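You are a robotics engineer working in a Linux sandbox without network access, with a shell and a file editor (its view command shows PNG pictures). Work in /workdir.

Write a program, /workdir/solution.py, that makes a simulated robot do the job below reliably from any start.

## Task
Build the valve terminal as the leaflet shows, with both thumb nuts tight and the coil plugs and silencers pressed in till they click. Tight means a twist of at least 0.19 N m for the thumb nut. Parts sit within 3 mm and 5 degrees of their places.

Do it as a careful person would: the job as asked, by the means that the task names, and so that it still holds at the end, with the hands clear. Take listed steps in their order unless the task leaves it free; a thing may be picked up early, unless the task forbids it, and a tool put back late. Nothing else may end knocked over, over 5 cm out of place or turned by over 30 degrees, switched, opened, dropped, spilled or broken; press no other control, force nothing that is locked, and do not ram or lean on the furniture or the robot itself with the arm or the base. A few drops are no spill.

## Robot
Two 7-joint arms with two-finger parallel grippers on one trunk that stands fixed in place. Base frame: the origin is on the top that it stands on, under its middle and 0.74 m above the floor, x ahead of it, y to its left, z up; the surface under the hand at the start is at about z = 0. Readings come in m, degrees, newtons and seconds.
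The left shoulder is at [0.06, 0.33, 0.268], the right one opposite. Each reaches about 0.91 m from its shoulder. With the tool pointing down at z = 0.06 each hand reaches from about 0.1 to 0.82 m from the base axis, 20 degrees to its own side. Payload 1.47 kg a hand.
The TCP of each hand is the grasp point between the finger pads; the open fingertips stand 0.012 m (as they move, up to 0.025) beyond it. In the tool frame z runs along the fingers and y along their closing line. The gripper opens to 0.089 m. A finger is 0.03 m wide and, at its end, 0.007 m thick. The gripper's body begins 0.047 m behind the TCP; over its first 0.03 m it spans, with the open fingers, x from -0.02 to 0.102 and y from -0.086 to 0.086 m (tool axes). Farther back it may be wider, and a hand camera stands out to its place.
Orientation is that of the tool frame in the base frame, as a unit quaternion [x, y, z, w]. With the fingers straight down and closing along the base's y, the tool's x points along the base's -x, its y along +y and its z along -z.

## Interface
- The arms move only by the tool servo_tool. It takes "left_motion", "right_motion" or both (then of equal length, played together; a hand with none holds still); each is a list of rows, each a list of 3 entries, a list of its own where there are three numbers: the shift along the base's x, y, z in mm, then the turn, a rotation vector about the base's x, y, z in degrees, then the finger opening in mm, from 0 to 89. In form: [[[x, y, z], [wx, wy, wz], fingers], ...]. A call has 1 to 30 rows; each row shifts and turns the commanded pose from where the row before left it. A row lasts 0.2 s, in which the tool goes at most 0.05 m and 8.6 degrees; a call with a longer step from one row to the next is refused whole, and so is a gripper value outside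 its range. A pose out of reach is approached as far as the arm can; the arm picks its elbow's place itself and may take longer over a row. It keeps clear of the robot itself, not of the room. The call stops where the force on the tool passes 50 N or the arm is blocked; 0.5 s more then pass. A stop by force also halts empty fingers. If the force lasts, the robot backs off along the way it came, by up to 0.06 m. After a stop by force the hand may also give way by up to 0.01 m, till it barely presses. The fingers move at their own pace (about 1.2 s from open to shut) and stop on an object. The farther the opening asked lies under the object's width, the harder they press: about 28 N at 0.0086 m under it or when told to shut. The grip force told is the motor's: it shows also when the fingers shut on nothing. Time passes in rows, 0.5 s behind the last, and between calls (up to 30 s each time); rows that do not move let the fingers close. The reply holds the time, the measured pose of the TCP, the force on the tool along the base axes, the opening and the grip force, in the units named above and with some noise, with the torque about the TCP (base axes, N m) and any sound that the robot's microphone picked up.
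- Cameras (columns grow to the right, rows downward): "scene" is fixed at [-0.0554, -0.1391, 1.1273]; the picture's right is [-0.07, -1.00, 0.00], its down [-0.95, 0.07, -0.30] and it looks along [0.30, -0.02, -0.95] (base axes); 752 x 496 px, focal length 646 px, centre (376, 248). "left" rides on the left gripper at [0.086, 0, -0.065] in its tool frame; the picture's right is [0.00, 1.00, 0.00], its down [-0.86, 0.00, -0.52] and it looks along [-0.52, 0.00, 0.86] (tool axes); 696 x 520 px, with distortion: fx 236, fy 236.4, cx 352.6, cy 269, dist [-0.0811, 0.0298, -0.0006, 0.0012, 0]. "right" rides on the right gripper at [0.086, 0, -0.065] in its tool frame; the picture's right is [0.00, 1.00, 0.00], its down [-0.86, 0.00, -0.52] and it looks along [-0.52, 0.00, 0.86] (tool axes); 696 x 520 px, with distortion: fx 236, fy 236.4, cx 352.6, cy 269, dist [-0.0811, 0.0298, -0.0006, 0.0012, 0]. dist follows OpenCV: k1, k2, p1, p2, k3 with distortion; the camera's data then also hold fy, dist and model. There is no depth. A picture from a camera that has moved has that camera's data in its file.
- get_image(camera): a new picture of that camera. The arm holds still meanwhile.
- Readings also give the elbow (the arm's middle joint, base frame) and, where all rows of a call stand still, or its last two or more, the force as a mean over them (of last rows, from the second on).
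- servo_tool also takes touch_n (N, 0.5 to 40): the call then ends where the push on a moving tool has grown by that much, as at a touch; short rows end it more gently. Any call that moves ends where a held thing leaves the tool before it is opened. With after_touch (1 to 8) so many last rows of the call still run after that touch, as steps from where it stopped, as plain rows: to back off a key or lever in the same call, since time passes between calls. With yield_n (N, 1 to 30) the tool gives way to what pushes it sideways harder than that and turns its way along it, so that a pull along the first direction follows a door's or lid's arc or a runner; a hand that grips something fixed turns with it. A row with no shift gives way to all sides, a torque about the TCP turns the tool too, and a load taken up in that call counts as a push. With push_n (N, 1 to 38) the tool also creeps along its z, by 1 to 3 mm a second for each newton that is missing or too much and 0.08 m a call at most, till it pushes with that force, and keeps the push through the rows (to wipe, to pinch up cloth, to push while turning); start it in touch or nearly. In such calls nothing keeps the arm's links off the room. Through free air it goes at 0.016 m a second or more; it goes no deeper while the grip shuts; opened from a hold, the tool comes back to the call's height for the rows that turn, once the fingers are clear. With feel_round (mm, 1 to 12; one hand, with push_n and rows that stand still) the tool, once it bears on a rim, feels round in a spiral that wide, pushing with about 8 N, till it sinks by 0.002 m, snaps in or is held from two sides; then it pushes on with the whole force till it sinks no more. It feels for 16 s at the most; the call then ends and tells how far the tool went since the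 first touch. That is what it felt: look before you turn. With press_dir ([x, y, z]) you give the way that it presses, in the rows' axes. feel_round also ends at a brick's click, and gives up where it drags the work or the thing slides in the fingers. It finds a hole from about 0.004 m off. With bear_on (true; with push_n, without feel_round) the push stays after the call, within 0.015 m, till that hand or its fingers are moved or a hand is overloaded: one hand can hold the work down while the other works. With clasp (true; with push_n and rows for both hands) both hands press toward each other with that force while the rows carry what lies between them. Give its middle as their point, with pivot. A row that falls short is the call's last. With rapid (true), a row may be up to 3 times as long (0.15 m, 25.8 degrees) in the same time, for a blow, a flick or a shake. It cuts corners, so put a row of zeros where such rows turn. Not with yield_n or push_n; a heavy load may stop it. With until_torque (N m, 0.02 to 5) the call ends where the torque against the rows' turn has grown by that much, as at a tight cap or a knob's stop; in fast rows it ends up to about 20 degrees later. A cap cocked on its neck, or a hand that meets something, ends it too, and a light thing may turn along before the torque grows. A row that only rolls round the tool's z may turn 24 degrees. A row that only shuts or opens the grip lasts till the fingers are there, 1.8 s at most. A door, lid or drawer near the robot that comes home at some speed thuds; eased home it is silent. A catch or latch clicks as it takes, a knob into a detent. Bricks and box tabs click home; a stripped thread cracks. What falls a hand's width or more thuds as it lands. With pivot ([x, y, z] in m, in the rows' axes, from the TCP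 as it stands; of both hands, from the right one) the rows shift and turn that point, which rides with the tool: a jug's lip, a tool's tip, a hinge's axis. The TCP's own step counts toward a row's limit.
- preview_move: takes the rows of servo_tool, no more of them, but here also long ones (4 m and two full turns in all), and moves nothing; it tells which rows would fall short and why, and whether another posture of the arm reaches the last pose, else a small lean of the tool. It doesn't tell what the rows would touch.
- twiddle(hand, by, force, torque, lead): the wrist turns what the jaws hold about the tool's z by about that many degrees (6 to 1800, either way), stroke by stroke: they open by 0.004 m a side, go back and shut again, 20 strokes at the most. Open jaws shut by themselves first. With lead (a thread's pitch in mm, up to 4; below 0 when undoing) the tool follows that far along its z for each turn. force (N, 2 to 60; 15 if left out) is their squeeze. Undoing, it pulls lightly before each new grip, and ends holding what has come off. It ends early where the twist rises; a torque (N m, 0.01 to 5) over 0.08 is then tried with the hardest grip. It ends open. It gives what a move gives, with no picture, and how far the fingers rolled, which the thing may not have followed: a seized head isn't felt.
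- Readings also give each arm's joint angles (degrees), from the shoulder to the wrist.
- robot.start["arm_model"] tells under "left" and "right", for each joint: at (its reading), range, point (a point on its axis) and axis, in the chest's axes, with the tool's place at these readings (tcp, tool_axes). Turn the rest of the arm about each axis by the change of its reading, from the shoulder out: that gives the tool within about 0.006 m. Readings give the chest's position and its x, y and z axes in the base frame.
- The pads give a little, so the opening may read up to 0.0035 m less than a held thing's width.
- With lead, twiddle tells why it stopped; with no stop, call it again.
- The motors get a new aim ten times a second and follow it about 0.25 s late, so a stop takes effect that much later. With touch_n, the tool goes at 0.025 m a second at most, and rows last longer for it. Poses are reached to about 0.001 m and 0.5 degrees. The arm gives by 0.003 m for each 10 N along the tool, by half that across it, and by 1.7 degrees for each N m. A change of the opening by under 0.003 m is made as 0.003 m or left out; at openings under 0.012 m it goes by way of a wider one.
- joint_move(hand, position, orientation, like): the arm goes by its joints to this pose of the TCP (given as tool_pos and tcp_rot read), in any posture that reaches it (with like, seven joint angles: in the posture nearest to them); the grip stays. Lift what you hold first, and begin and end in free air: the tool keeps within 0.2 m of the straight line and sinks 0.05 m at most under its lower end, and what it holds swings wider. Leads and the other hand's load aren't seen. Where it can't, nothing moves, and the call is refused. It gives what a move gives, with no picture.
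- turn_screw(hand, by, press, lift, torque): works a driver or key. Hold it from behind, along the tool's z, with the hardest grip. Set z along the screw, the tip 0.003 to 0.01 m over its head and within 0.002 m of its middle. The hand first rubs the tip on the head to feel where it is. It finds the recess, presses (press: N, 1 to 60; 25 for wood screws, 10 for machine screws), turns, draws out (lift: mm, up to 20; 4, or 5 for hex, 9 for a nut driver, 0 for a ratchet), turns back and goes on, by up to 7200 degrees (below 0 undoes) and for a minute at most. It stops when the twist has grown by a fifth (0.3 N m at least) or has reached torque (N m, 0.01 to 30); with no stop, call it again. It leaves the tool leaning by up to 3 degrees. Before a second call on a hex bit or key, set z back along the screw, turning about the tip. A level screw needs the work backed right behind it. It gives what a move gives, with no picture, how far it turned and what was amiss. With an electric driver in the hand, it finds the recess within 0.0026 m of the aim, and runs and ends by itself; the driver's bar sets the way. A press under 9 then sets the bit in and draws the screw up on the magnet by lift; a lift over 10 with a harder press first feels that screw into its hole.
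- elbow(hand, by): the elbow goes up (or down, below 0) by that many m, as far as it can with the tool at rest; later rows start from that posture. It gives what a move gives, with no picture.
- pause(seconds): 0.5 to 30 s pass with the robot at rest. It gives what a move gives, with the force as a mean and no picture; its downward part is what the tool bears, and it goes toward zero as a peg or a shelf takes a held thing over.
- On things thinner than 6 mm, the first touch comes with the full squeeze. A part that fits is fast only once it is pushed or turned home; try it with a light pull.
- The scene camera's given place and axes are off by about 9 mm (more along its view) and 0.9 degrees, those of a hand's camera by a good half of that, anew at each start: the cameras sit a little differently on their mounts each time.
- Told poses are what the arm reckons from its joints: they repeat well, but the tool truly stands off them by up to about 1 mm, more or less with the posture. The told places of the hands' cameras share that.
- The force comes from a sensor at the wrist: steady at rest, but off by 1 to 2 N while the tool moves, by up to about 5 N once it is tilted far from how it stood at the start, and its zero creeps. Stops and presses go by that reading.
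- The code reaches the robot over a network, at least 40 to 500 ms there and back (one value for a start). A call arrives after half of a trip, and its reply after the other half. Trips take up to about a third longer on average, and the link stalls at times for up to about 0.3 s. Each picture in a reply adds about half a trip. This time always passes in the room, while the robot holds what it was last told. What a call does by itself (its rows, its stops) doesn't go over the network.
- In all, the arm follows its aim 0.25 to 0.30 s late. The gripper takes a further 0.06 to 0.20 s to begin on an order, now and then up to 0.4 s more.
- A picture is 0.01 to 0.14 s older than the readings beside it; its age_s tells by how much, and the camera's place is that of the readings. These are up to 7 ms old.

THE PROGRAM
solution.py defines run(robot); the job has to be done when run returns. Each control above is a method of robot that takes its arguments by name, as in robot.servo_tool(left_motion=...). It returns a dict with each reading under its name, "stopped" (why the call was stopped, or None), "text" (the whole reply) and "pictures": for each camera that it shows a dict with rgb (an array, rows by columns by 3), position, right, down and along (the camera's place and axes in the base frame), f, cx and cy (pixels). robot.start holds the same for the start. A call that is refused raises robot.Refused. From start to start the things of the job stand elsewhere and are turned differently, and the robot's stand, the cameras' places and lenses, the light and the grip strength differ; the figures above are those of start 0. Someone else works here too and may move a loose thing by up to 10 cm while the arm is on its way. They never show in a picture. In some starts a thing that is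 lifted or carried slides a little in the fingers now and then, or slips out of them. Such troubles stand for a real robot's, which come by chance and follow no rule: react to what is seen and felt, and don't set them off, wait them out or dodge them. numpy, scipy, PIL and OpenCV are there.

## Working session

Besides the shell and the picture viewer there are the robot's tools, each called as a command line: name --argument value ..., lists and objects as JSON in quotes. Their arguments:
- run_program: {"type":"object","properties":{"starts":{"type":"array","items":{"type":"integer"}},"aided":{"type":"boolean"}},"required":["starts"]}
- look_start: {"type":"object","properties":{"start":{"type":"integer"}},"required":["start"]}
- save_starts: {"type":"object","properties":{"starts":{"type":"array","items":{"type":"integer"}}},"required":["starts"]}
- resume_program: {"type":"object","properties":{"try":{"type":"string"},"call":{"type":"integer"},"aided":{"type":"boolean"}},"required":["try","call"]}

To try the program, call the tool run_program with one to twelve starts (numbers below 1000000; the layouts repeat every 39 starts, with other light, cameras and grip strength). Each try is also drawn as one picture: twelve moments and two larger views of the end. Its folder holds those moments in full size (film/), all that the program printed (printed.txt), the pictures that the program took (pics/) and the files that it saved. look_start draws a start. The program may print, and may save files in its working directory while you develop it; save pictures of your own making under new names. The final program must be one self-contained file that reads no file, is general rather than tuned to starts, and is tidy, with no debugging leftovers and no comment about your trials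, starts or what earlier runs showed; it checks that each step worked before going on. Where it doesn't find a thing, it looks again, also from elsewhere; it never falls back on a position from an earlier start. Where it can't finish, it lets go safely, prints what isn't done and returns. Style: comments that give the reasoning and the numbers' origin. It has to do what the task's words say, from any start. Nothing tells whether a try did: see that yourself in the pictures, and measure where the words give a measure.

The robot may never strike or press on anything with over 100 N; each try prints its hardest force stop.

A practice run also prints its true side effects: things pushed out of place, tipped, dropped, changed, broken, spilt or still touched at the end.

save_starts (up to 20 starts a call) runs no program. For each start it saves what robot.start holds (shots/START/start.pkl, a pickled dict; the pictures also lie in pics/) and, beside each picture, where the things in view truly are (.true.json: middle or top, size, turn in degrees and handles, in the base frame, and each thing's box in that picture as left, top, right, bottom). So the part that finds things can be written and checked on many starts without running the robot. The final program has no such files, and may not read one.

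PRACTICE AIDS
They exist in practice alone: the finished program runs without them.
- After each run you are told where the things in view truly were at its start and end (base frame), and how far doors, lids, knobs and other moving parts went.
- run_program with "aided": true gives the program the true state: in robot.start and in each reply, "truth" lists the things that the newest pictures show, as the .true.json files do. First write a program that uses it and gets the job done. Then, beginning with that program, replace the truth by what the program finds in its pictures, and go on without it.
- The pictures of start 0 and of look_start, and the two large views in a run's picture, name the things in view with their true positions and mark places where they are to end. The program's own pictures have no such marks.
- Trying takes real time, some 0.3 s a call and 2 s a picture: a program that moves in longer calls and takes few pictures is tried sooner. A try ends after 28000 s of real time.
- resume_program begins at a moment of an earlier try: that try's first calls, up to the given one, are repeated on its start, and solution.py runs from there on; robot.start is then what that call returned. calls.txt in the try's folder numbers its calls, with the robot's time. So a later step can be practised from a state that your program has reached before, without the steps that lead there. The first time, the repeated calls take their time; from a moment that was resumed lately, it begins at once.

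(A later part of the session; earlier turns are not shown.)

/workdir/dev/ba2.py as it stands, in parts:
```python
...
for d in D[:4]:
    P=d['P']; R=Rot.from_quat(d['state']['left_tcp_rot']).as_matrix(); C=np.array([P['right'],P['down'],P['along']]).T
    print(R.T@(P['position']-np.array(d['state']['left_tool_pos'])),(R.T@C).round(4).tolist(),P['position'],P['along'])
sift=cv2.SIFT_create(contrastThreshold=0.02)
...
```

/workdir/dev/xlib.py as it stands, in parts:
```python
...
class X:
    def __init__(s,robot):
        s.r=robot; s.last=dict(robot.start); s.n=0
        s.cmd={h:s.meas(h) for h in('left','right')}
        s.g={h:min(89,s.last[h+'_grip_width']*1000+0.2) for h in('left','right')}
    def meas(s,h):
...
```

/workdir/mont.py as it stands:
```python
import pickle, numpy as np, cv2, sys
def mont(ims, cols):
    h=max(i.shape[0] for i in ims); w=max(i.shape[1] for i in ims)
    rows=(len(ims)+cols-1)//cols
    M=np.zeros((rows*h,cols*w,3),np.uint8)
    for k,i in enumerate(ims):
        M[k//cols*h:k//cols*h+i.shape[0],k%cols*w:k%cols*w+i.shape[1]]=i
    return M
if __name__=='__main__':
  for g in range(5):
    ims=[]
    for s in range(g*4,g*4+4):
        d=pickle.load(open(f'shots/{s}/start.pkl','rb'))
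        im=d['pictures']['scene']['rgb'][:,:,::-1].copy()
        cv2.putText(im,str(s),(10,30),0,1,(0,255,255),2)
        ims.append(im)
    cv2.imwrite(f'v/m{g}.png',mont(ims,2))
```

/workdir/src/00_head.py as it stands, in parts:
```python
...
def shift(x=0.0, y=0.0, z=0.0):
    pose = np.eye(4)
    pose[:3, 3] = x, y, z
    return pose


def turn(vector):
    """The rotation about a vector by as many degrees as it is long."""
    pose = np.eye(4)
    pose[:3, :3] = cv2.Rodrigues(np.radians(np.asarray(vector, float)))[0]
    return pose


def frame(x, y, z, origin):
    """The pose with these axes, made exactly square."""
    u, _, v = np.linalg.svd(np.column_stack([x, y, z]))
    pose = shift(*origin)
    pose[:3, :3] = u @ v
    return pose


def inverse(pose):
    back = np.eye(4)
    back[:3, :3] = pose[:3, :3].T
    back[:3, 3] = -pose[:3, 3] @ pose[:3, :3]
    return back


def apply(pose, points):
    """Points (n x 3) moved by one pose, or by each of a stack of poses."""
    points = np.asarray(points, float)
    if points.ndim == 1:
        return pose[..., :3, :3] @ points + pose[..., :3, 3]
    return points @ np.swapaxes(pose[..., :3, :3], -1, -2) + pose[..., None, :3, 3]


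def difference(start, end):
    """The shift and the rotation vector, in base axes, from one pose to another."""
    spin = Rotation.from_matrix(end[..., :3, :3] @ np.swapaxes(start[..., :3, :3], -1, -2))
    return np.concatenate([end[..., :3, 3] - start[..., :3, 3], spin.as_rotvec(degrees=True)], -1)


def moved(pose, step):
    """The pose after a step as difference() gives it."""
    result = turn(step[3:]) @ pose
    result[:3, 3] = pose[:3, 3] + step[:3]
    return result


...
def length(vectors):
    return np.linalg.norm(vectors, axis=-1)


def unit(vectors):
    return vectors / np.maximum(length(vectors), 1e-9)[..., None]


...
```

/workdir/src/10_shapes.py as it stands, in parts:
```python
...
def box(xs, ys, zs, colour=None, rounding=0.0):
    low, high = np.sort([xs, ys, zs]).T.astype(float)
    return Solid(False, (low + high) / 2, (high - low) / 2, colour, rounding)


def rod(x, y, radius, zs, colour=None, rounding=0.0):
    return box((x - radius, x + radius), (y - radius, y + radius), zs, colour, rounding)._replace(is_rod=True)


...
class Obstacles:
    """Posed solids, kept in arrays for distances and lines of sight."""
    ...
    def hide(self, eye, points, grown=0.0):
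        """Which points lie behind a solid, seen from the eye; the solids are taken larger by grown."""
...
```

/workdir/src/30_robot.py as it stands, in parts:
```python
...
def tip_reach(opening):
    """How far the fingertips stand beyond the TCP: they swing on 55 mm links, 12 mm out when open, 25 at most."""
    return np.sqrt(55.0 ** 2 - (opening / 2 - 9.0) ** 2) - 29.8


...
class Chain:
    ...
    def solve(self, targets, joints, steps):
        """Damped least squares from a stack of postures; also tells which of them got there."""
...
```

View /workdir/v/a.png

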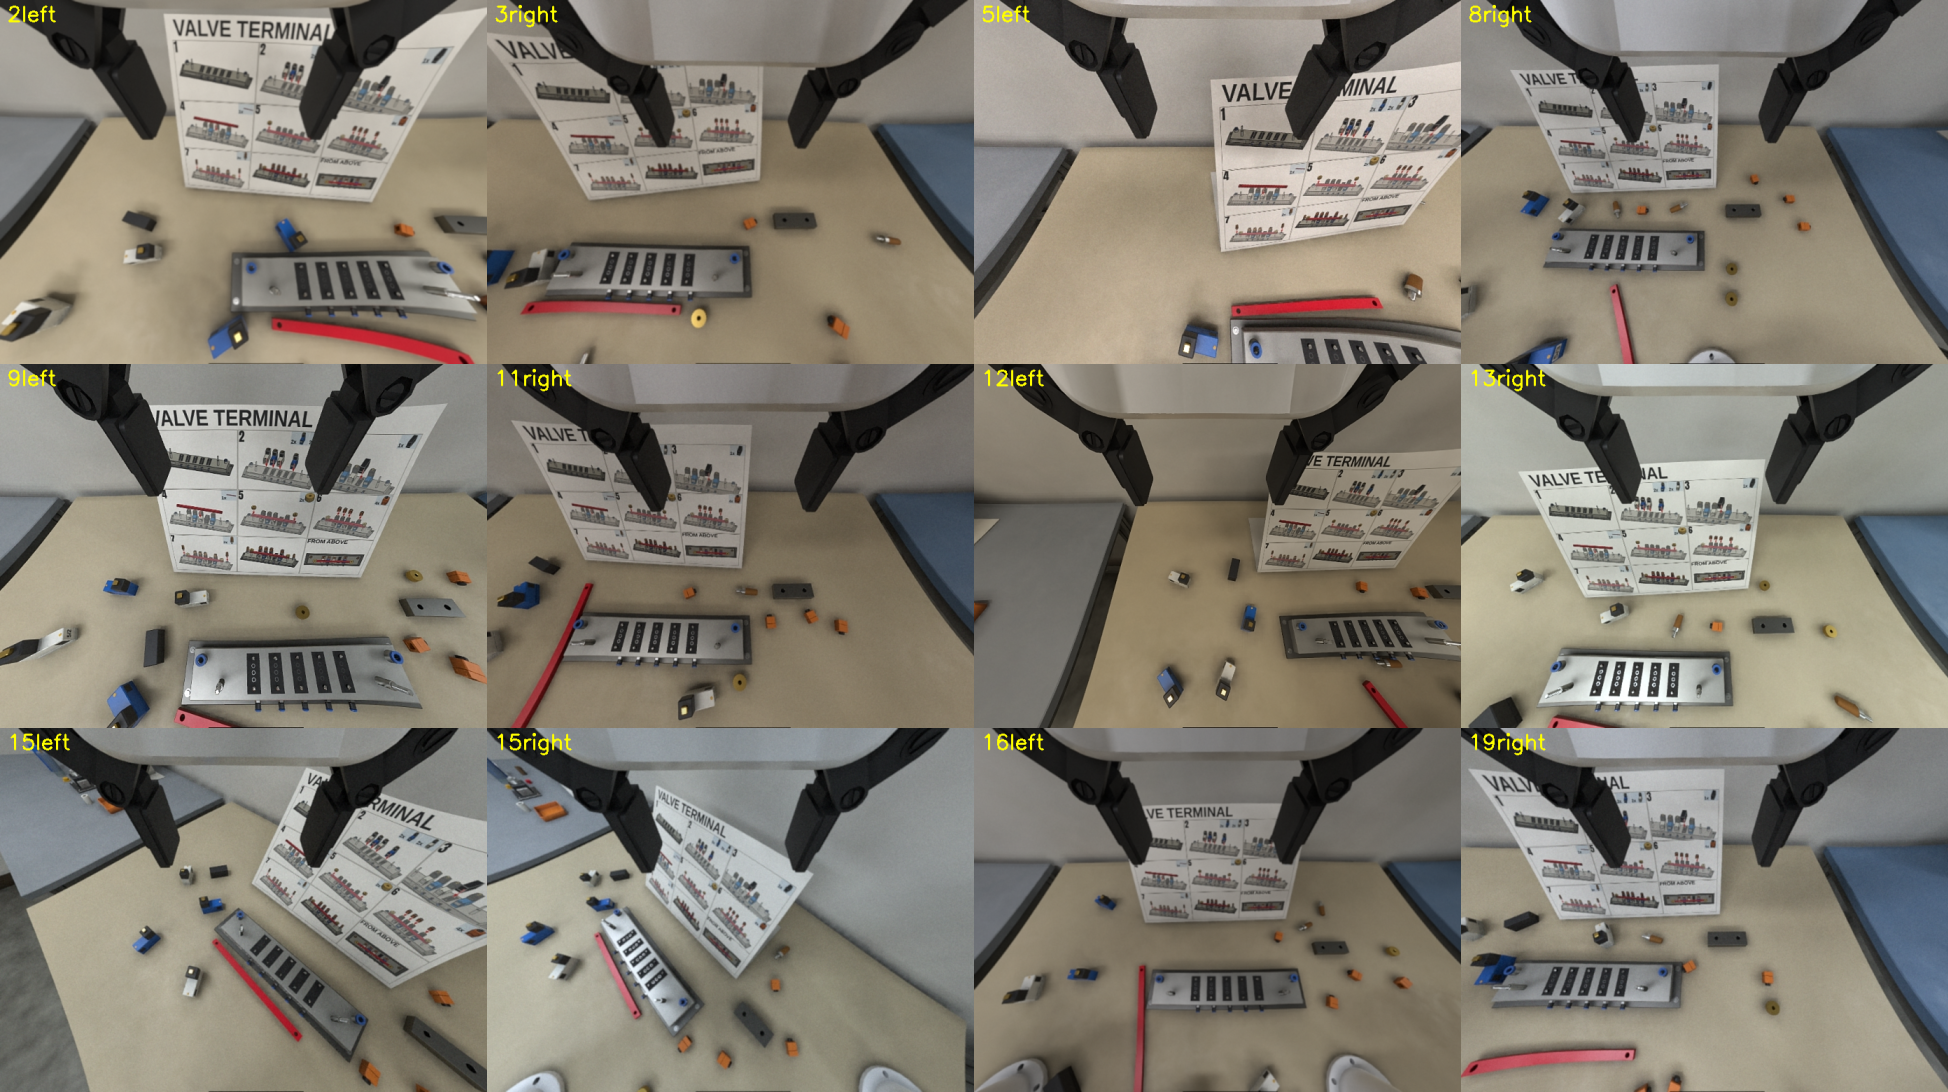

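```bash
cd /workdir; cat >> src/10_shapes.py <<'E'
class Shape:
    """A rigid thing made of solids, with points along its edges and over its faces for matching pictures."""

    def __init__(self, name, solids, spacing=1.0):
        self.name, self.solids = name, solids
        low = np.min([s.centre - s.half for s in solids], 0)
        high = np.max([s.centre + s.half for s in solids], 0)
        self.bounds = box(*zip(low, high))
        self.middle = self.bounds.centre
        edges, faces = [], []
        for index, solid in enumerate(solids):
            if solid.colour:
                sample = self._rod_samples if solid.is_rod else self._box_samples
                on_edges, on_faces = sample(solid, spacing)
                edges += [np.append(row, (solid.rounding * (row[3:6] @ row[6:9] < 0.5), index)) for row in on_edges]
                faces += [np.append(row, index) for row in on_faces]
        edges, faces = np.array(edges), np.array(faces)
        self.edge_points, self.edge_sides = edges[:, :3], edges[:, 3:9].reshape(-1, 2, 3)
        self.edge_rounding, self.edge_solid = edges[:, 9], edges[:, 10].astype(int)
        self.face_points, self.face_areas, self.face_solid = faces[:, :3], faces[:, 3:6], faces[:, 6].astype(int)
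        self.colours = np.array([s.colour or "" for s in solids])
        self.own = Obstacles((np.eye(4), s) for s in solids)

    @staticmethod
    def _steps(half, spacing):
        count = max(1, round(2 * half / spacing))
        return (np.arange(count) + 0.5) * 2 * half / count - half

    def _box_samples(self, solid, spacing):
        """Rows of (point, the two faces' normals) for edges, and of (point, normal times area) for faces."""
        edges, faces = [], []
        centre, half = solid.centre, solid.half
        for k in range(3):
            i, j = (k + 1) % 3, (k + 2) % 3
            a, b, c = np.eye(3)[[i, j, k]]
            clear = half[k] - solid.rounding - 0.8  # the blur rounds off corners
            for first, second in itertools.product((-1, 1), repeat=2):
                corner = centre + first * half[i] * a + second * half[j] * b
                edges += [np.r_[corner + t * c, first * a, second * b] for t in self._steps(clear, spacing) if clear > 0]
            grid = list(itertools.product(self._steps(half[i], 3 * spacing), self._steps(half[j], 3 * spacing)))
            faces += [np.r_[centre + u * a + v * b + side * half[k] * c, side * c * 4 * half[i] * half[j] / len(grid)]
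                      for side in (-1, 1) for u, v in grid]
        return edges, faces

    def _rod_samples(self, solid, spacing):
        """As for a box; the rod's side counts as many narrow faces, so that two of their edges outline it."""
        centre, (radius, _, tall) = solid.centre, solid.half

        def spoke(angle):
            return np.array([np.cos(angle), np.sin(angle), 0.0])

        rim = self._steps(np.pi, spacing / radius)
        edges = [np.r_[centre + radius * spoke(a) + side * tall * Z, spoke(a), side * Z] for side in (-1, 1) for a in rim]
        clear, facet = tall - solid.rounding - 0.8, np.pi / 24
        edges += [np.r_[centre + radius * spoke(a) + t * Z, spoke(a - facet), spoke(a + facet)]
                  for a in self._steps(np.pi, 2 * facet) for t in self._steps(clear, spacing) if clear > 0]
        side = list(itertools.product(self._steps(np.pi, 3 * spacing / radius), self._steps(tall, 3 * spacing)))
        faces = [np.r_[centre + radius * spoke(a) + t * Z, spoke(a) * 4 * np.pi * radius * tall / len(side)]
                 for a, t in side]
        cap = [p for p in itertools.product(self._steps(radius, 3 * spacing), repeat=2) if np.hypot(*p) < radius]
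        faces += [np.r_[centre + (u, v, end * tall), end * Z * np.pi * radius ** 2 / len(cap)]
                  for end in (-1, 1) for u, v in cap]
        return edges, faces

    def outline(self, eye):
        """The visible outline of each solid from an eye in the shape's frame: points, outward ways, solids."""
        facing = (self.edge_sides @ eye - np.einsum("nsi,ni->ns", self.edge_sides, self.edge_points)) > 0
        rows = np.flatnonzero(facing[:, 0] != facing[:, 1])
        points, sides = self.edge_points[rows], self.edge_sides[rows]
        outward = unit(np.cross(np.cross(sides[:, 0], sides[:, 1]), points - eye))
        outward *= np.sign((outward * sides.sum(1)).sum(1))[:, None]
        points = points + self.edge_rounding[rows, None] * (outward - sides.sum(1))
        seen = ~self.own.hide(eye, points - 0.3 * outward - unit(points - eye), -0.05) \
            & ~self.own.hide(eye, points + 0.7 * outward - unit(points - eye), -0.05)
        return points[seen], outward[seen], self.edge_solid[rows][seen], np.cross(sides[:, 0], sides[:, 1])[seen]

    def faces(self, eye):
        """The visible face points from an eye in the shape's frame, with their apparent areas and colours."""
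        area = (self.face_areas * unit(eye - self.face_points)).sum(1)
        rows = np.flatnonzero(area > 0)
        rows = rows[~self.own.hide(eye, self.face_points[rows] + 0.2 * unit(self.face_areas[rows]), -0.02)]
        return self.face_points[rows], area[rows], self.colours[self.face_solid[rows]]


E
cat > src/20_parts.py <<'E'
# ---------------------------------------------------------------- the kit, as measured in close pictures

# The manifold's frame: origin on the table under its middle, x from station 1 to 5, y to the back.
DECK = 32.0
STATIONS = [-72.0, -36.0, 0.0, 36.0, 72.0]
STUDS = [(-125.0, -11.0), (125.0, -11.0)]
PORTS = [(-154.0, 17.0), (154.0, 17.0)]
SLEEVE_TOP, STUD_TOP, PORT_TOP = 61.0, 86.0, 48.0

MANIFOLD = Shape("manifold", [
    box((-184, 184), (-43, 43), (0, 6), "dark", 0.5),
    box((-168, 168), (-33, 33), (6, DECK), "metal", 1.0),
    *[box((x - 10.25, x + 10.25), (-26.25, 26.25), (DECK, DECK + 0.1), "black") for x in STATIONS],
    *[rod(x, y, 2.5, (DECK, DECK + 6)) for x in STATIONS for y in (-19.5, 19.5)],
    *[rod(x, y, 5.5, (DECK, SLEEVE_TOP)) for x, y in STUDS],
    *[rod(x, y, 3.0, (SLEEVE_TOP, STUD_TOP)) for x, y in STUDS],
    *[rod(x, y, 8.5, (DECK, PORT_TOP - 4)) for x, y in PORTS],
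    *[rod(x, y, 9.0, (PORT_TOP - 4, PORT_TOP), "blue", 0.5) for x, y in PORTS],
    *[box((x - 1, x + 11), (-53, -33), (10, 24)) for x in STATIONS]], spacing=2.0)

# Each part's frame stands as the part does when fitted, with the origin under its middle.
COIL_Y, COIL_TOP, SPIGOT_TOP = 16.0, 51.0, 59.0


def valve(colour):
    return Shape(colour + " valve", [
        box((-11, 11), (-27, 27), (0, 30), colour, 0.8),
        box((-10.5, 10.5), (COIL_Y - 10.5, COIL_Y + 10.5), (30, COIL_TOP), "black", 1.5),
        box((-4.8, 4.8), (COIL_Y - 4.8, COIL_Y + 4.8), (COIL_TOP, SPIGOT_TOP), "brass", 1.0)])


WHITE_VALVE, BLUE_VALVE = valve("white"), valve("blue")
BLOCK = Shape("blanking block", [box((-11, 11), (-27, 27), (0, 30), "black", 0.8)])
BAR = Shape("clamp bar", [box((-133, 133), (-7, 7), (0, 10), "red", 0.5),
                          *[rod(x, 0, 3.6, (10, 10.1), "hole") for x, _ in STUDS]], spacing=1.5)
NUT = Shape("thumb nut", [rod(0, 0, 12.3, (0, 17), "brass", 0.5)])
PLUG = Shape("coil plug", [box((-9, 9), (-9, 9), (0, 22), "orange", 0.6), rod(0, 0, 5, (22, 27), "black", 0.8)])
SILENCER = Shape("silencer", [rod(0, 0, 3.8, (0, 12), "steel", 0.8), rod(0, 0, 8.5, (12, 18), "steel", 0.3),
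                              rod(0, 0, 7.5, (18, 50), "brown", 2.0)])
HOLDER = Shape("silencer holder", [box((-45, 45), (-16, 16), (0, 18), "dark", 0.5)], spacing=1.5)


E
cat > src/40_vision.py <<'E'
# ---------------------------------------------------------------- pictures

class Camera:
    """A hand camera: its lens, and where it sits on the hand, as told and as measured."""

    def __init__(self, picture, tool):
        self.focal = np.array([picture["f"], picture.get("fy", picture["f"])])
        self.centre = np.array([picture["cx"], picture["cy"]]) - 0.5  # told from the first pixel's corner
        self.distortion = np.array(picture.get("dist", np.zeros(5)), float)
        self.told_mount = inverse(tool) @ self.told_pose(picture)
        self.mount = self.told_mount.copy()

    @staticmethod
    def told_pose(picture):
        return frame(picture["right"], picture["down"], picture["along"], 1000 * np.array(picture["position"]))

    def pixels(self, points):
        """Where points in the camera's frame show; those far outside the lens's field go far outside the picture."""
        k1, k2, p1, p2, k3 = self.distortion
        depth = np.maximum(points[..., 2], 1e-3)
        x, y = np.clip(points[..., 0] / depth, -3, 3), np.clip(points[..., 1] / depth, -3, 3)
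        r2 = x * x + y * y
        radial = 1 + r2 * (k1 + r2 * (k2 + r2 * k3))
        bent = [x * radial + 2 * p1 * x * y + p2 * (r2 + 2 * x * x), y * radial + p1 * (r2 + 2 * y * y) + 2 * p2 * x * y]
        return np.stack(bent, -1) * self.focal + self.centre

    def rays(self, pixels):
        flat = ((np.asarray(pixels, float) - self.centre) / self.focal).reshape(-1, 1, 2)
        straight = cv2.undistortPointsIter(flat, np.eye(3), self.distortion, None, None, (cv2.TERM_CRITERIA_COUNT, 20, 0))
        return unit(np.column_stack([straight[:, 0], np.ones(len(flat))]))


class View:
    """One picture, with the pose and the opening of the hand that took it."""

    def __init__(self, camera, picture, tool_position, opening):
        self.camera, self.opening = camera, opening
        # The camera's axes are told with one more digit than the tool's.
        self.tool = camera.told_pose(picture) @ inverse(camera.told_mount)
        self.tool[:3, 3] = tool_position
        self.rgb = cv2.GaussianBlur(np.asarray(picture["rgb"], np.float32), (0, 0), 0.6)
        self.size = np.array(self.rgb.shape[1::-1])

    @property
    def pose(self):
        return self.tool @ self.camera.mount

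    @property
    def eye(self):
        return self.pose[:3, 3]

    def pixels(self, points):
        return self.camera.pixels(apply(inverse(self.pose), points))

    def shows(self, pixels, border=3):
        return ((pixels >= border) & (pixels < self.size - 1 - border)).all(-1)

    def on_level(self, pixels, height):
        """Where the rays through these pixels meet a level plane."""
        rays = self.camera.rays(pixels) @ self.pose[:3, :3].T
        return self.eye + rays * ((height - self.eye[2]) / np.minimum(rays[:, 2], -1e-3))[:, None]

    def sample(self, image, pixels):
        """The image's values at pixels (rows x columns x 2)."""
        return cv2.remap(image, pixels.astype(np.float32), None, cv2.INTER_LINEAR, borderMode=cv2.BORDER_REPLICATE)


# Where the picture's edges lie from a shape's outline: for each outline point its miss in pixels,
# how the outline moves when the point does (pixels per mm, base axes), and a weight of 0 to 1.
Match = namedtuple("Match", "points slopes misses weights solids")


def match_edges(view, shape, pose, cover, reach):
    """Looks across the outline, up to reach pixels either way, for the step in colour that belongs to it."""
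    points, outward, solids, along = shape.outline(apply(inverse(pose), view.eye))
    points, outward, along = apply(pose, points), outward @ pose[:3, :3].T, unit(along) @ pose[:3, :3].T
    pixels = view.pixels(points)
    keep = view.shows(pixels)
    keep[keep] = ~cover.hide(view.eye, points[keep] - 2 * unit(points[keep] - view.eye), 0.6)
    points, outward, along, solids, pixels = points[keep], outward[keep], along[keep], solids[keep], pixels[keep]
    if not len(points):
        return Match(points, points, np.zeros(0), np.zeros(0), solids)
    motion = np.stack([(view.pixels(points + 0.05 * axis) - pixels) / 0.05 for axis in (X, Y, Z)], -1)
    tangent = unit((motion @ along[..., None])[..., 0])
    normal = tangent[:, ::-1] * (1, -1)
    normal *= np.sign((normal * (motion @ outward[..., None])[..., 0]).sum(1))[:, None]

    offsets = np.arange(-np.ceil(reach) - 1, np.ceil(reach) + 1.25, 0.5)
    across = pixels[:, None] + offsets[:, None] * normal[:, None]
    profile = sum(view.sample(view.rgb, across + side * tangent[:, None]) for side in (-0.8, 0, 0.8)) / 3
    step = length(profile[:, 2:] - profile[:, :-2])
    before, strength, after = step[:, :-2], step[:, 1:-1], step[:, 2:]
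    # Grain makes steps of 2 to 3 grey levels a pixel; beyond 10 an edge is as sure as it gets.
    merit = (strength >= before) * (strength > after) * strength / (strength + 10)
    merit = merit * np.exp(-0.5 * (offsets[2:-2] / (0.7 * reach)) ** 2)
    rows, best = np.arange(len(points)), merit.argmax(1)
    a, b, c = before[rows, best], strength[rows, best], after[rows, best]
    misses = offsets[2:-2][best] + 0.25 * np.clip((a - c) / np.minimum(a - 2 * b + c, -1e-6), -1, 1)
    weights = (merit[rows, best] > 0) * np.clip((b - 3) / 9, 0, 1)
    return Match(points, (normal[:, None] @ motion)[:, 0], misses, weights, solids)


def normal_equations(match, pivot, reach):
    """Robust least-squares terms for a shift (mm) and a turn (degrees) of the matched points about a pivot."""
    slopes = np.hstack([match.slopes, np.radians(np.cross(match.points - pivot, match.slopes))])
    # Neighbouring points share their errors, so each counts as if it were good to a pixel only.
    weights = match.weights / (1 + (match.misses / (0.3 * reach)) ** 2) ** 2
    return slopes.T @ (slopes * weights[:, None]), slopes.T @ (weights * match.misses)


def stiffness(spread, axes=np.eye(4)):
    """The information that says: off by about spread (three shifts, three turns) along and about these axes."""
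    both = np.kron(np.eye(2), axes[:3, :3])
    return both @ np.diag(1 / np.square(spread, dtype=float)) @ both.T


def fit_pose(shape, pose, sights, prior, reaches=(4, 3, 2, 2, 1.5, 1.5), expected=None):
    """Moves a pose till the outline lies on the edges in all sights, each a view with what covers the thing there.

    The prior holds the thing's middle near the expected pose, or near the first guess.
    """
    to_middle = shift(*shape.middle)
    middle, anchor = pose @ to_middle, (pose if expected is None else expected) @ to_middle
    for reach in reaches:
        hessian, pull = prior.copy(), prior @ difference(middle, anchor)
        for view, cover in sights:
            match = match_edges(view, shape, middle @ inverse(to_middle), cover, reach)
            more_hessian, more_pull = normal_equations(match, middle[:3, 3], reach)
            hessian, pull = hessian + more_hessian, pull + more_pull
        middle = moved(middle, np.linalg.solve(hessian, pull))
    return middle @ inverse(to_middle)


E
cat > dev/core.py <<'E'
import sys,glob,pickle,json,time,os
sys.path.insert(0,'/workdir/dev'); sys.path.insert(0,'/workdir')
for _f in sorted(glob.glob('/workdir/src/*.py')): exec(compile(open(_f).read(),_f,'exec'))
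from mont import mont
np.set_printoptions(suppress=True,precision=2,linewidth=200)
def load(f): return pickle.load(open(f,'rb'))
def tool_of(st,h):
    T=shift(*(1000*np.array(st[h+'_tool_pos']))); T[:3,:3]=Rotation.from_quat(st[h+'_tcp_rot']).as_matrix(); return T
def start_view(s,h):
    d=load(f'/workdir/shots/{s}/start.pkl'); T=tool_of(d,h); c=Camera(d['pictures'][h],T)
    return View(c,d['pictures'][h],T[:3,3],1000*d[h+'_grip_width'])
def file_view(f,cam,h):
    d=load(f); return View(cam,d['P'],1000*np.array(d['state'][h+'_tool_pos']),1000*d['state'][h+'_grip_width'])
NOTHING=Obstacles([])
def overlay(view,items,scale=1,around=None,size=None,cover=NOTHING,gamma=0.8):
    im=(255*(np.clip(view.rgb[:,:,::-1],0,255)/255)**gamma).astype(np.uint8); o=np.zeros(2)
    if around is not None:
        c=view.pixels(np.array([around]))[0]; o=np.round(c-np.array(size)/2)
        im=cv2.warpAffine(im,np.array([[1,0,-o[0]],[0,1,-o[1]]],float),tuple(size))
    im=cv2.resize(im,None,fx=scale,fy=scale,interpolation=cv2.INTER_CUBIC)
    for shape,pose in items:
        p=apply(pose,shape.outline(apply(inverse(pose),view.eye))[0])
        if len(p)==0: continue
        p=p[~cover.hide(view.eye,p-2*unit(p-view.eye),0.6)]
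        if len(p)==0: continue
        for u in (view.pixels(p)-o+0.5)*scale-0.5:
            if np.abs(u).max()<1e4: cv2.circle(im,tuple(np.round(u).astype(int)),0 if scale<2 else 1,(0,255,0),-1)
    return cv2.rotate(im,cv2.ROTATE_180)
def label(im,t): cv2.putText(im,t,(4,14),0,0.45,(0,255,255),1); return im
def truth_pose(t):
    n=t['name']; c=1000*np.array(t['centre'])
    return c,t['yaw'],t['tilt']
E
cat > dev/t4.py <<'E'
from core import *
def fingers(w,d=dict(px=14,pt=1.3,pz=1.5,fx=16,ft=6,fz=0,bx=16,bt=11.7,bz=16)):
    tip=tip_reach(w); S=[]
    for s in(-1,1):
        S+=[box((-d['px'],d['px']),(s*w/2,s*(w/2+d['pt'])),(tip-37,tip-d['pz']),'black'),box((-d['fx'],d['fx']),(s*(w/2+d['pt']),s*(w/2+d['ft'])),(tip-39,tip-d['fz']),'black'),
            box((-d['bx'],d['bx']),(s*(w/2+d['ft']),s*(w/2+d['bt'])),(tip-40,tip-d['bz']),'black')]
    return Shape('f',S)
v=start_view(1,'left'); he=load('dev/ba1.pkl')['he']; v.camera.mount=v.camera.told_mount@shift(*he[:3])@turn(np.degrees(he[3:]*1e-3))
ims=[]
for f in('runs/006_start1/c9.pkl','runs/006_start1/blk_held.pkl'):
    u=file_view(f,v.camera,'left'); ims.append(overlay(u,[(fingers(u.opening),u.tool)],4,apply(u.tool,[0,0,-5]),(420,200),gamma=0.5))
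cv2.imwrite('v/a.png',mont(ims,1))
E
python3 dev/t4.py
```

```text
(no output)
```

View /workdir/v/a.png

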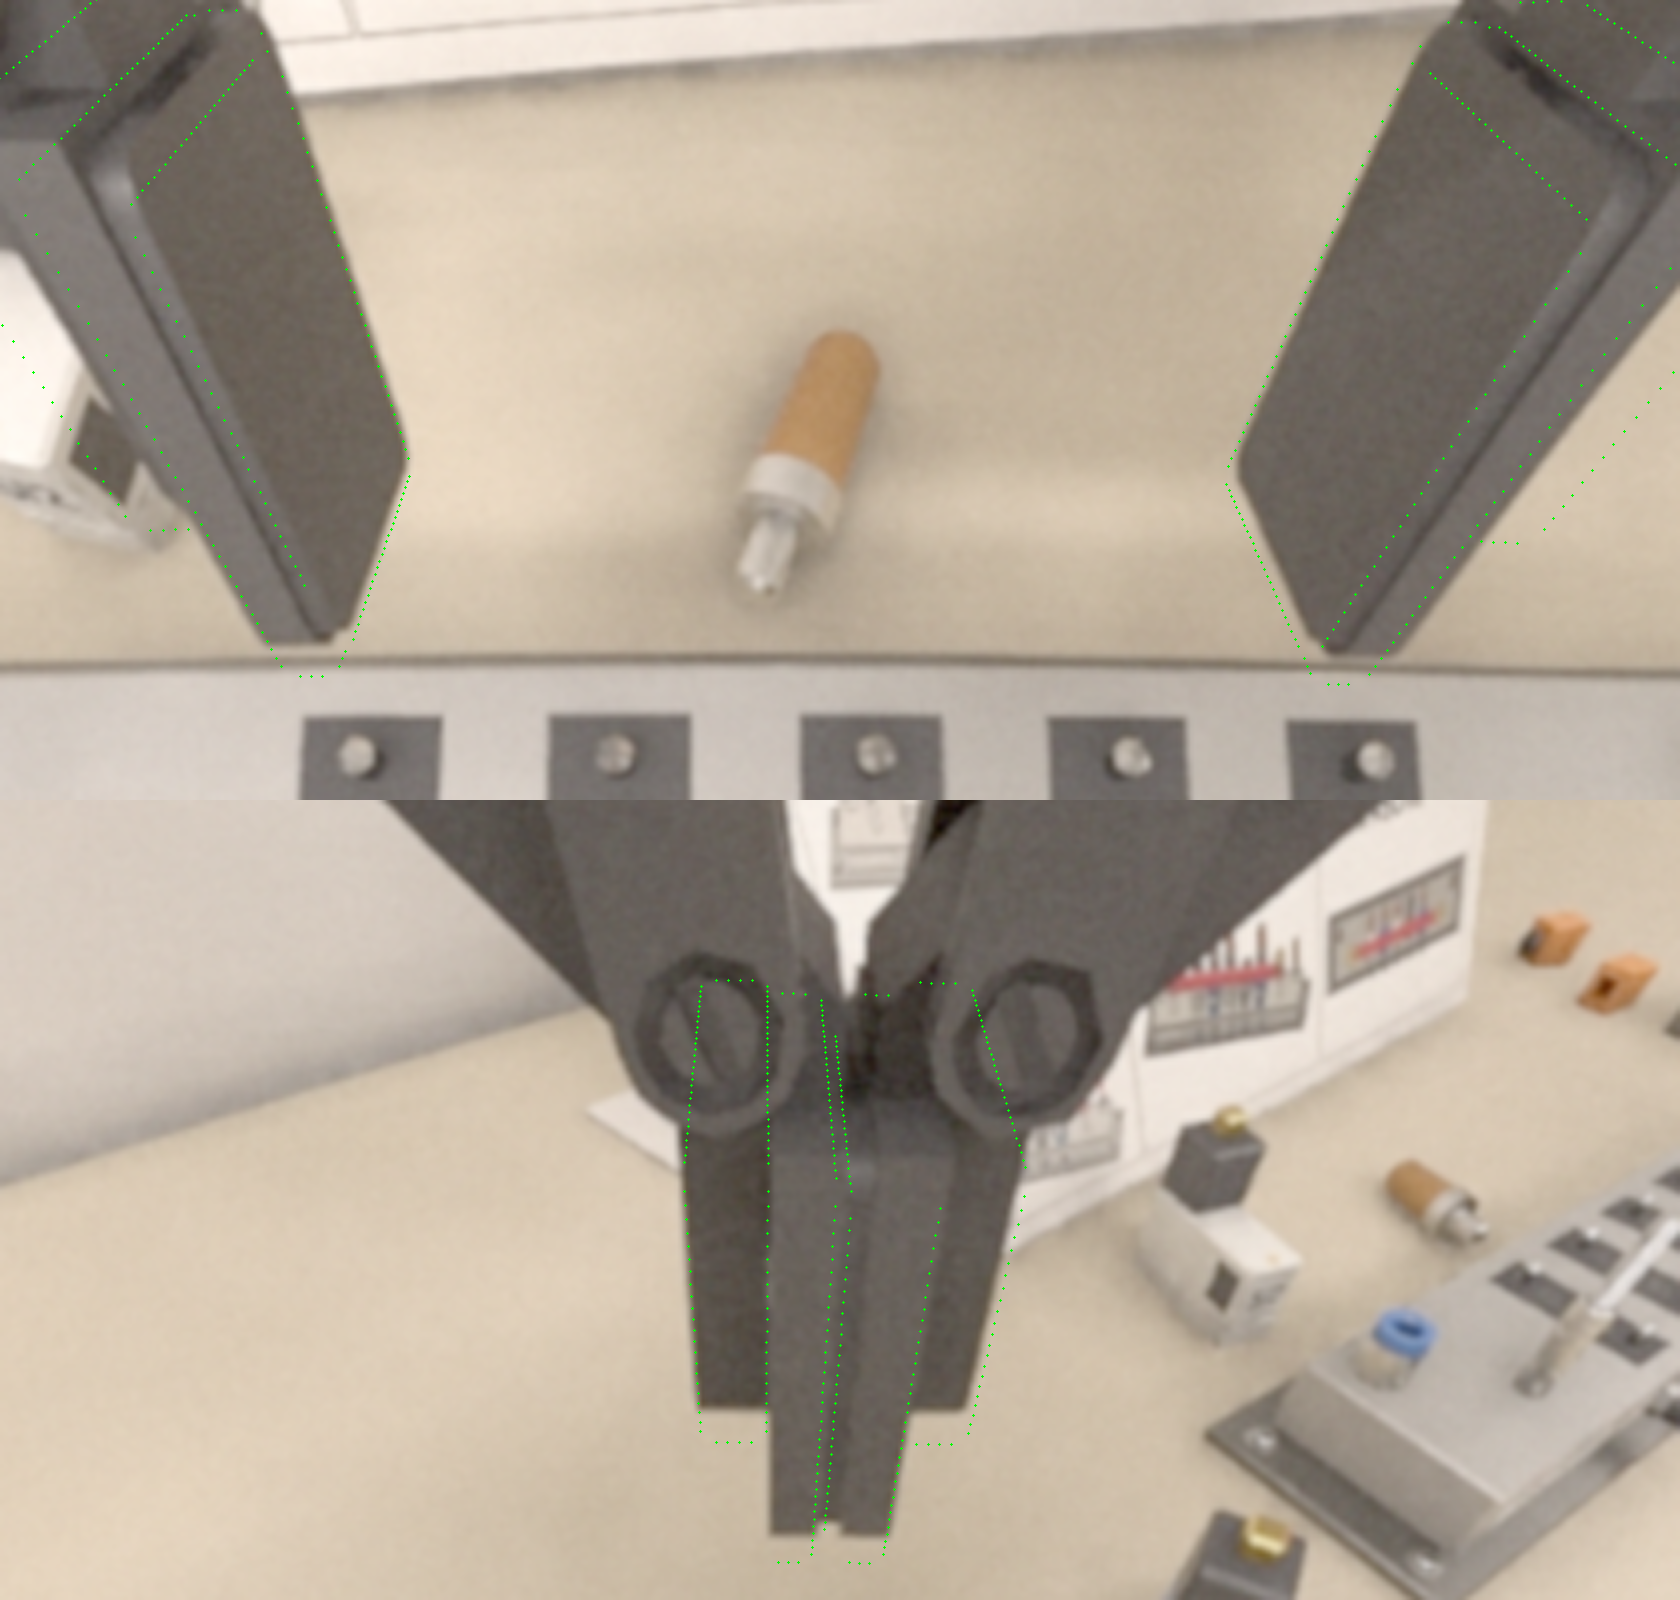

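```bash
cd /workdir; ls -la . src dev runs; wc -l src/*.py dev/*.py
```

```text
.:
total 48
drwxr-xr-x  9 agent agent 4096 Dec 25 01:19 .
drwxr-xr-x 22 root  root  4096 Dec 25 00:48 ..
drwxr-xr-x  2 agent agent 4096 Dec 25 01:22 dev
-rw-r--r--  1 agent agent  644 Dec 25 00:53 mont.py
drwxr-xr-x  2 agent agent 4096 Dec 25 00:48 pics
drwxr-xr-x  7 agent agent 4096 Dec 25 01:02 runs
drwxr-xr-x 22 agent agent 4096 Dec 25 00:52 shots
-rw-r--r--  1 agent agent 4453 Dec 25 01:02 solution.py
drwxr-xr-x  2 agent agent 4096 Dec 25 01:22 src
drwxr-xr-x  3 agent agent 4096 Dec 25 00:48 start0
drwxr-xr-x  2 agent agent 4096 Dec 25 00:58 v

dev:
total 76
drwxr-xr-x 2 agent agent 4096 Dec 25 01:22 .
drwxr-xr-x 9 agent agent 4096 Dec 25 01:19 ..
-rw-r--r-- 1 agent agent 4938 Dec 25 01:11 ba.py
-rw-r--r-- 1 agent agent 6202 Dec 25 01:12 ba1.pkl
-rw-r--r-- 1 agent agent 5156 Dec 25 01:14 ba2.py
-rw-r--r-- 1 agent agent 1829 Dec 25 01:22 core.py
-rw-r--r-- 1 agent agent  408 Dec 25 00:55 leaf.py
-rw-r--r-- 1 agent agent 1546 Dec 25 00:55 leaf2.py
-rw-r--r-- 1 agent agent 2040 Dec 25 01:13 rect.py
-rw-r--r-- 1 agent agent  760 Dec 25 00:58 show.py
-rw-r--r-- 1 agent agent 2223 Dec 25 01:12 t1.py
-rw-r--r-- 1 agent agent  769 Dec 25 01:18 t2.py
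-rw-r--r-- 1 agent agent  729 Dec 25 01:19 t3.py
-rw-r--r-- 1 agent agent  824 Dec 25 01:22 t4.py
-rw-r--r-- 1 agent agent  230 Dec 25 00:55 und.py
-rw-r--r-- 1 agent agent 2819 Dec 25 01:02 xlib.py

runs:
total 28
drwxr-xr-x 7 agent agent 4096 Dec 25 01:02 .
drwxr-xr-x 9 agent agent 4096 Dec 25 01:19 ..
drwxr-xr-x 3 agent agent 4096 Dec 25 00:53 002_start1
drwxr-xr-x 4 agent agent 4096 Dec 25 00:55 003_start1
drwxr-xr-x 4 agent agent 4096 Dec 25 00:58 004_start1
drwxr-xr-x 4 agent agent 4096 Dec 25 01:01 005_start1
drwxr-xr-x 4 agent agent 4096 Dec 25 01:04 006_start1

src:
total 44
drwxr-xr-x 2 agent agent 4096 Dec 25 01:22 .
drwxr-xr-x 9 agent agent 4096 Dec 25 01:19 ..
-rw-r--r-- 1 agent agent 2298 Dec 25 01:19 00_head.py
-rw-r--r-- 1 agent agent 9567 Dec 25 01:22 10_shapes.py
-rw-r--r-- 1 agent agent 2286 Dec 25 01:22 20_parts.py
-rw-r--r-- 1 agent agent 6326 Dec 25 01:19 30_robot.py
-rw-r--r-- 1 agent agent 7035 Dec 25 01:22 40_vision.py
   86 src/00_head.py
  167 src/10_shapes.py
   42 src/20_parts.py
  117 src/30_robot.py
  133 src/40_vision.py
   78 dev/ba.py
   79 dev/ba2.py
   32 dev/core.py
   10 dev/leaf.py
   23 dev/leaf2.py
   33 dev/rect.py
   14 dev/show.py
   38 dev/t1.py
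   12 dev/t2.py
   11 dev/t3.py
   12 dev/t4.py
    4 dev/und.py
   52 dev/xlib.py
  943 total
```

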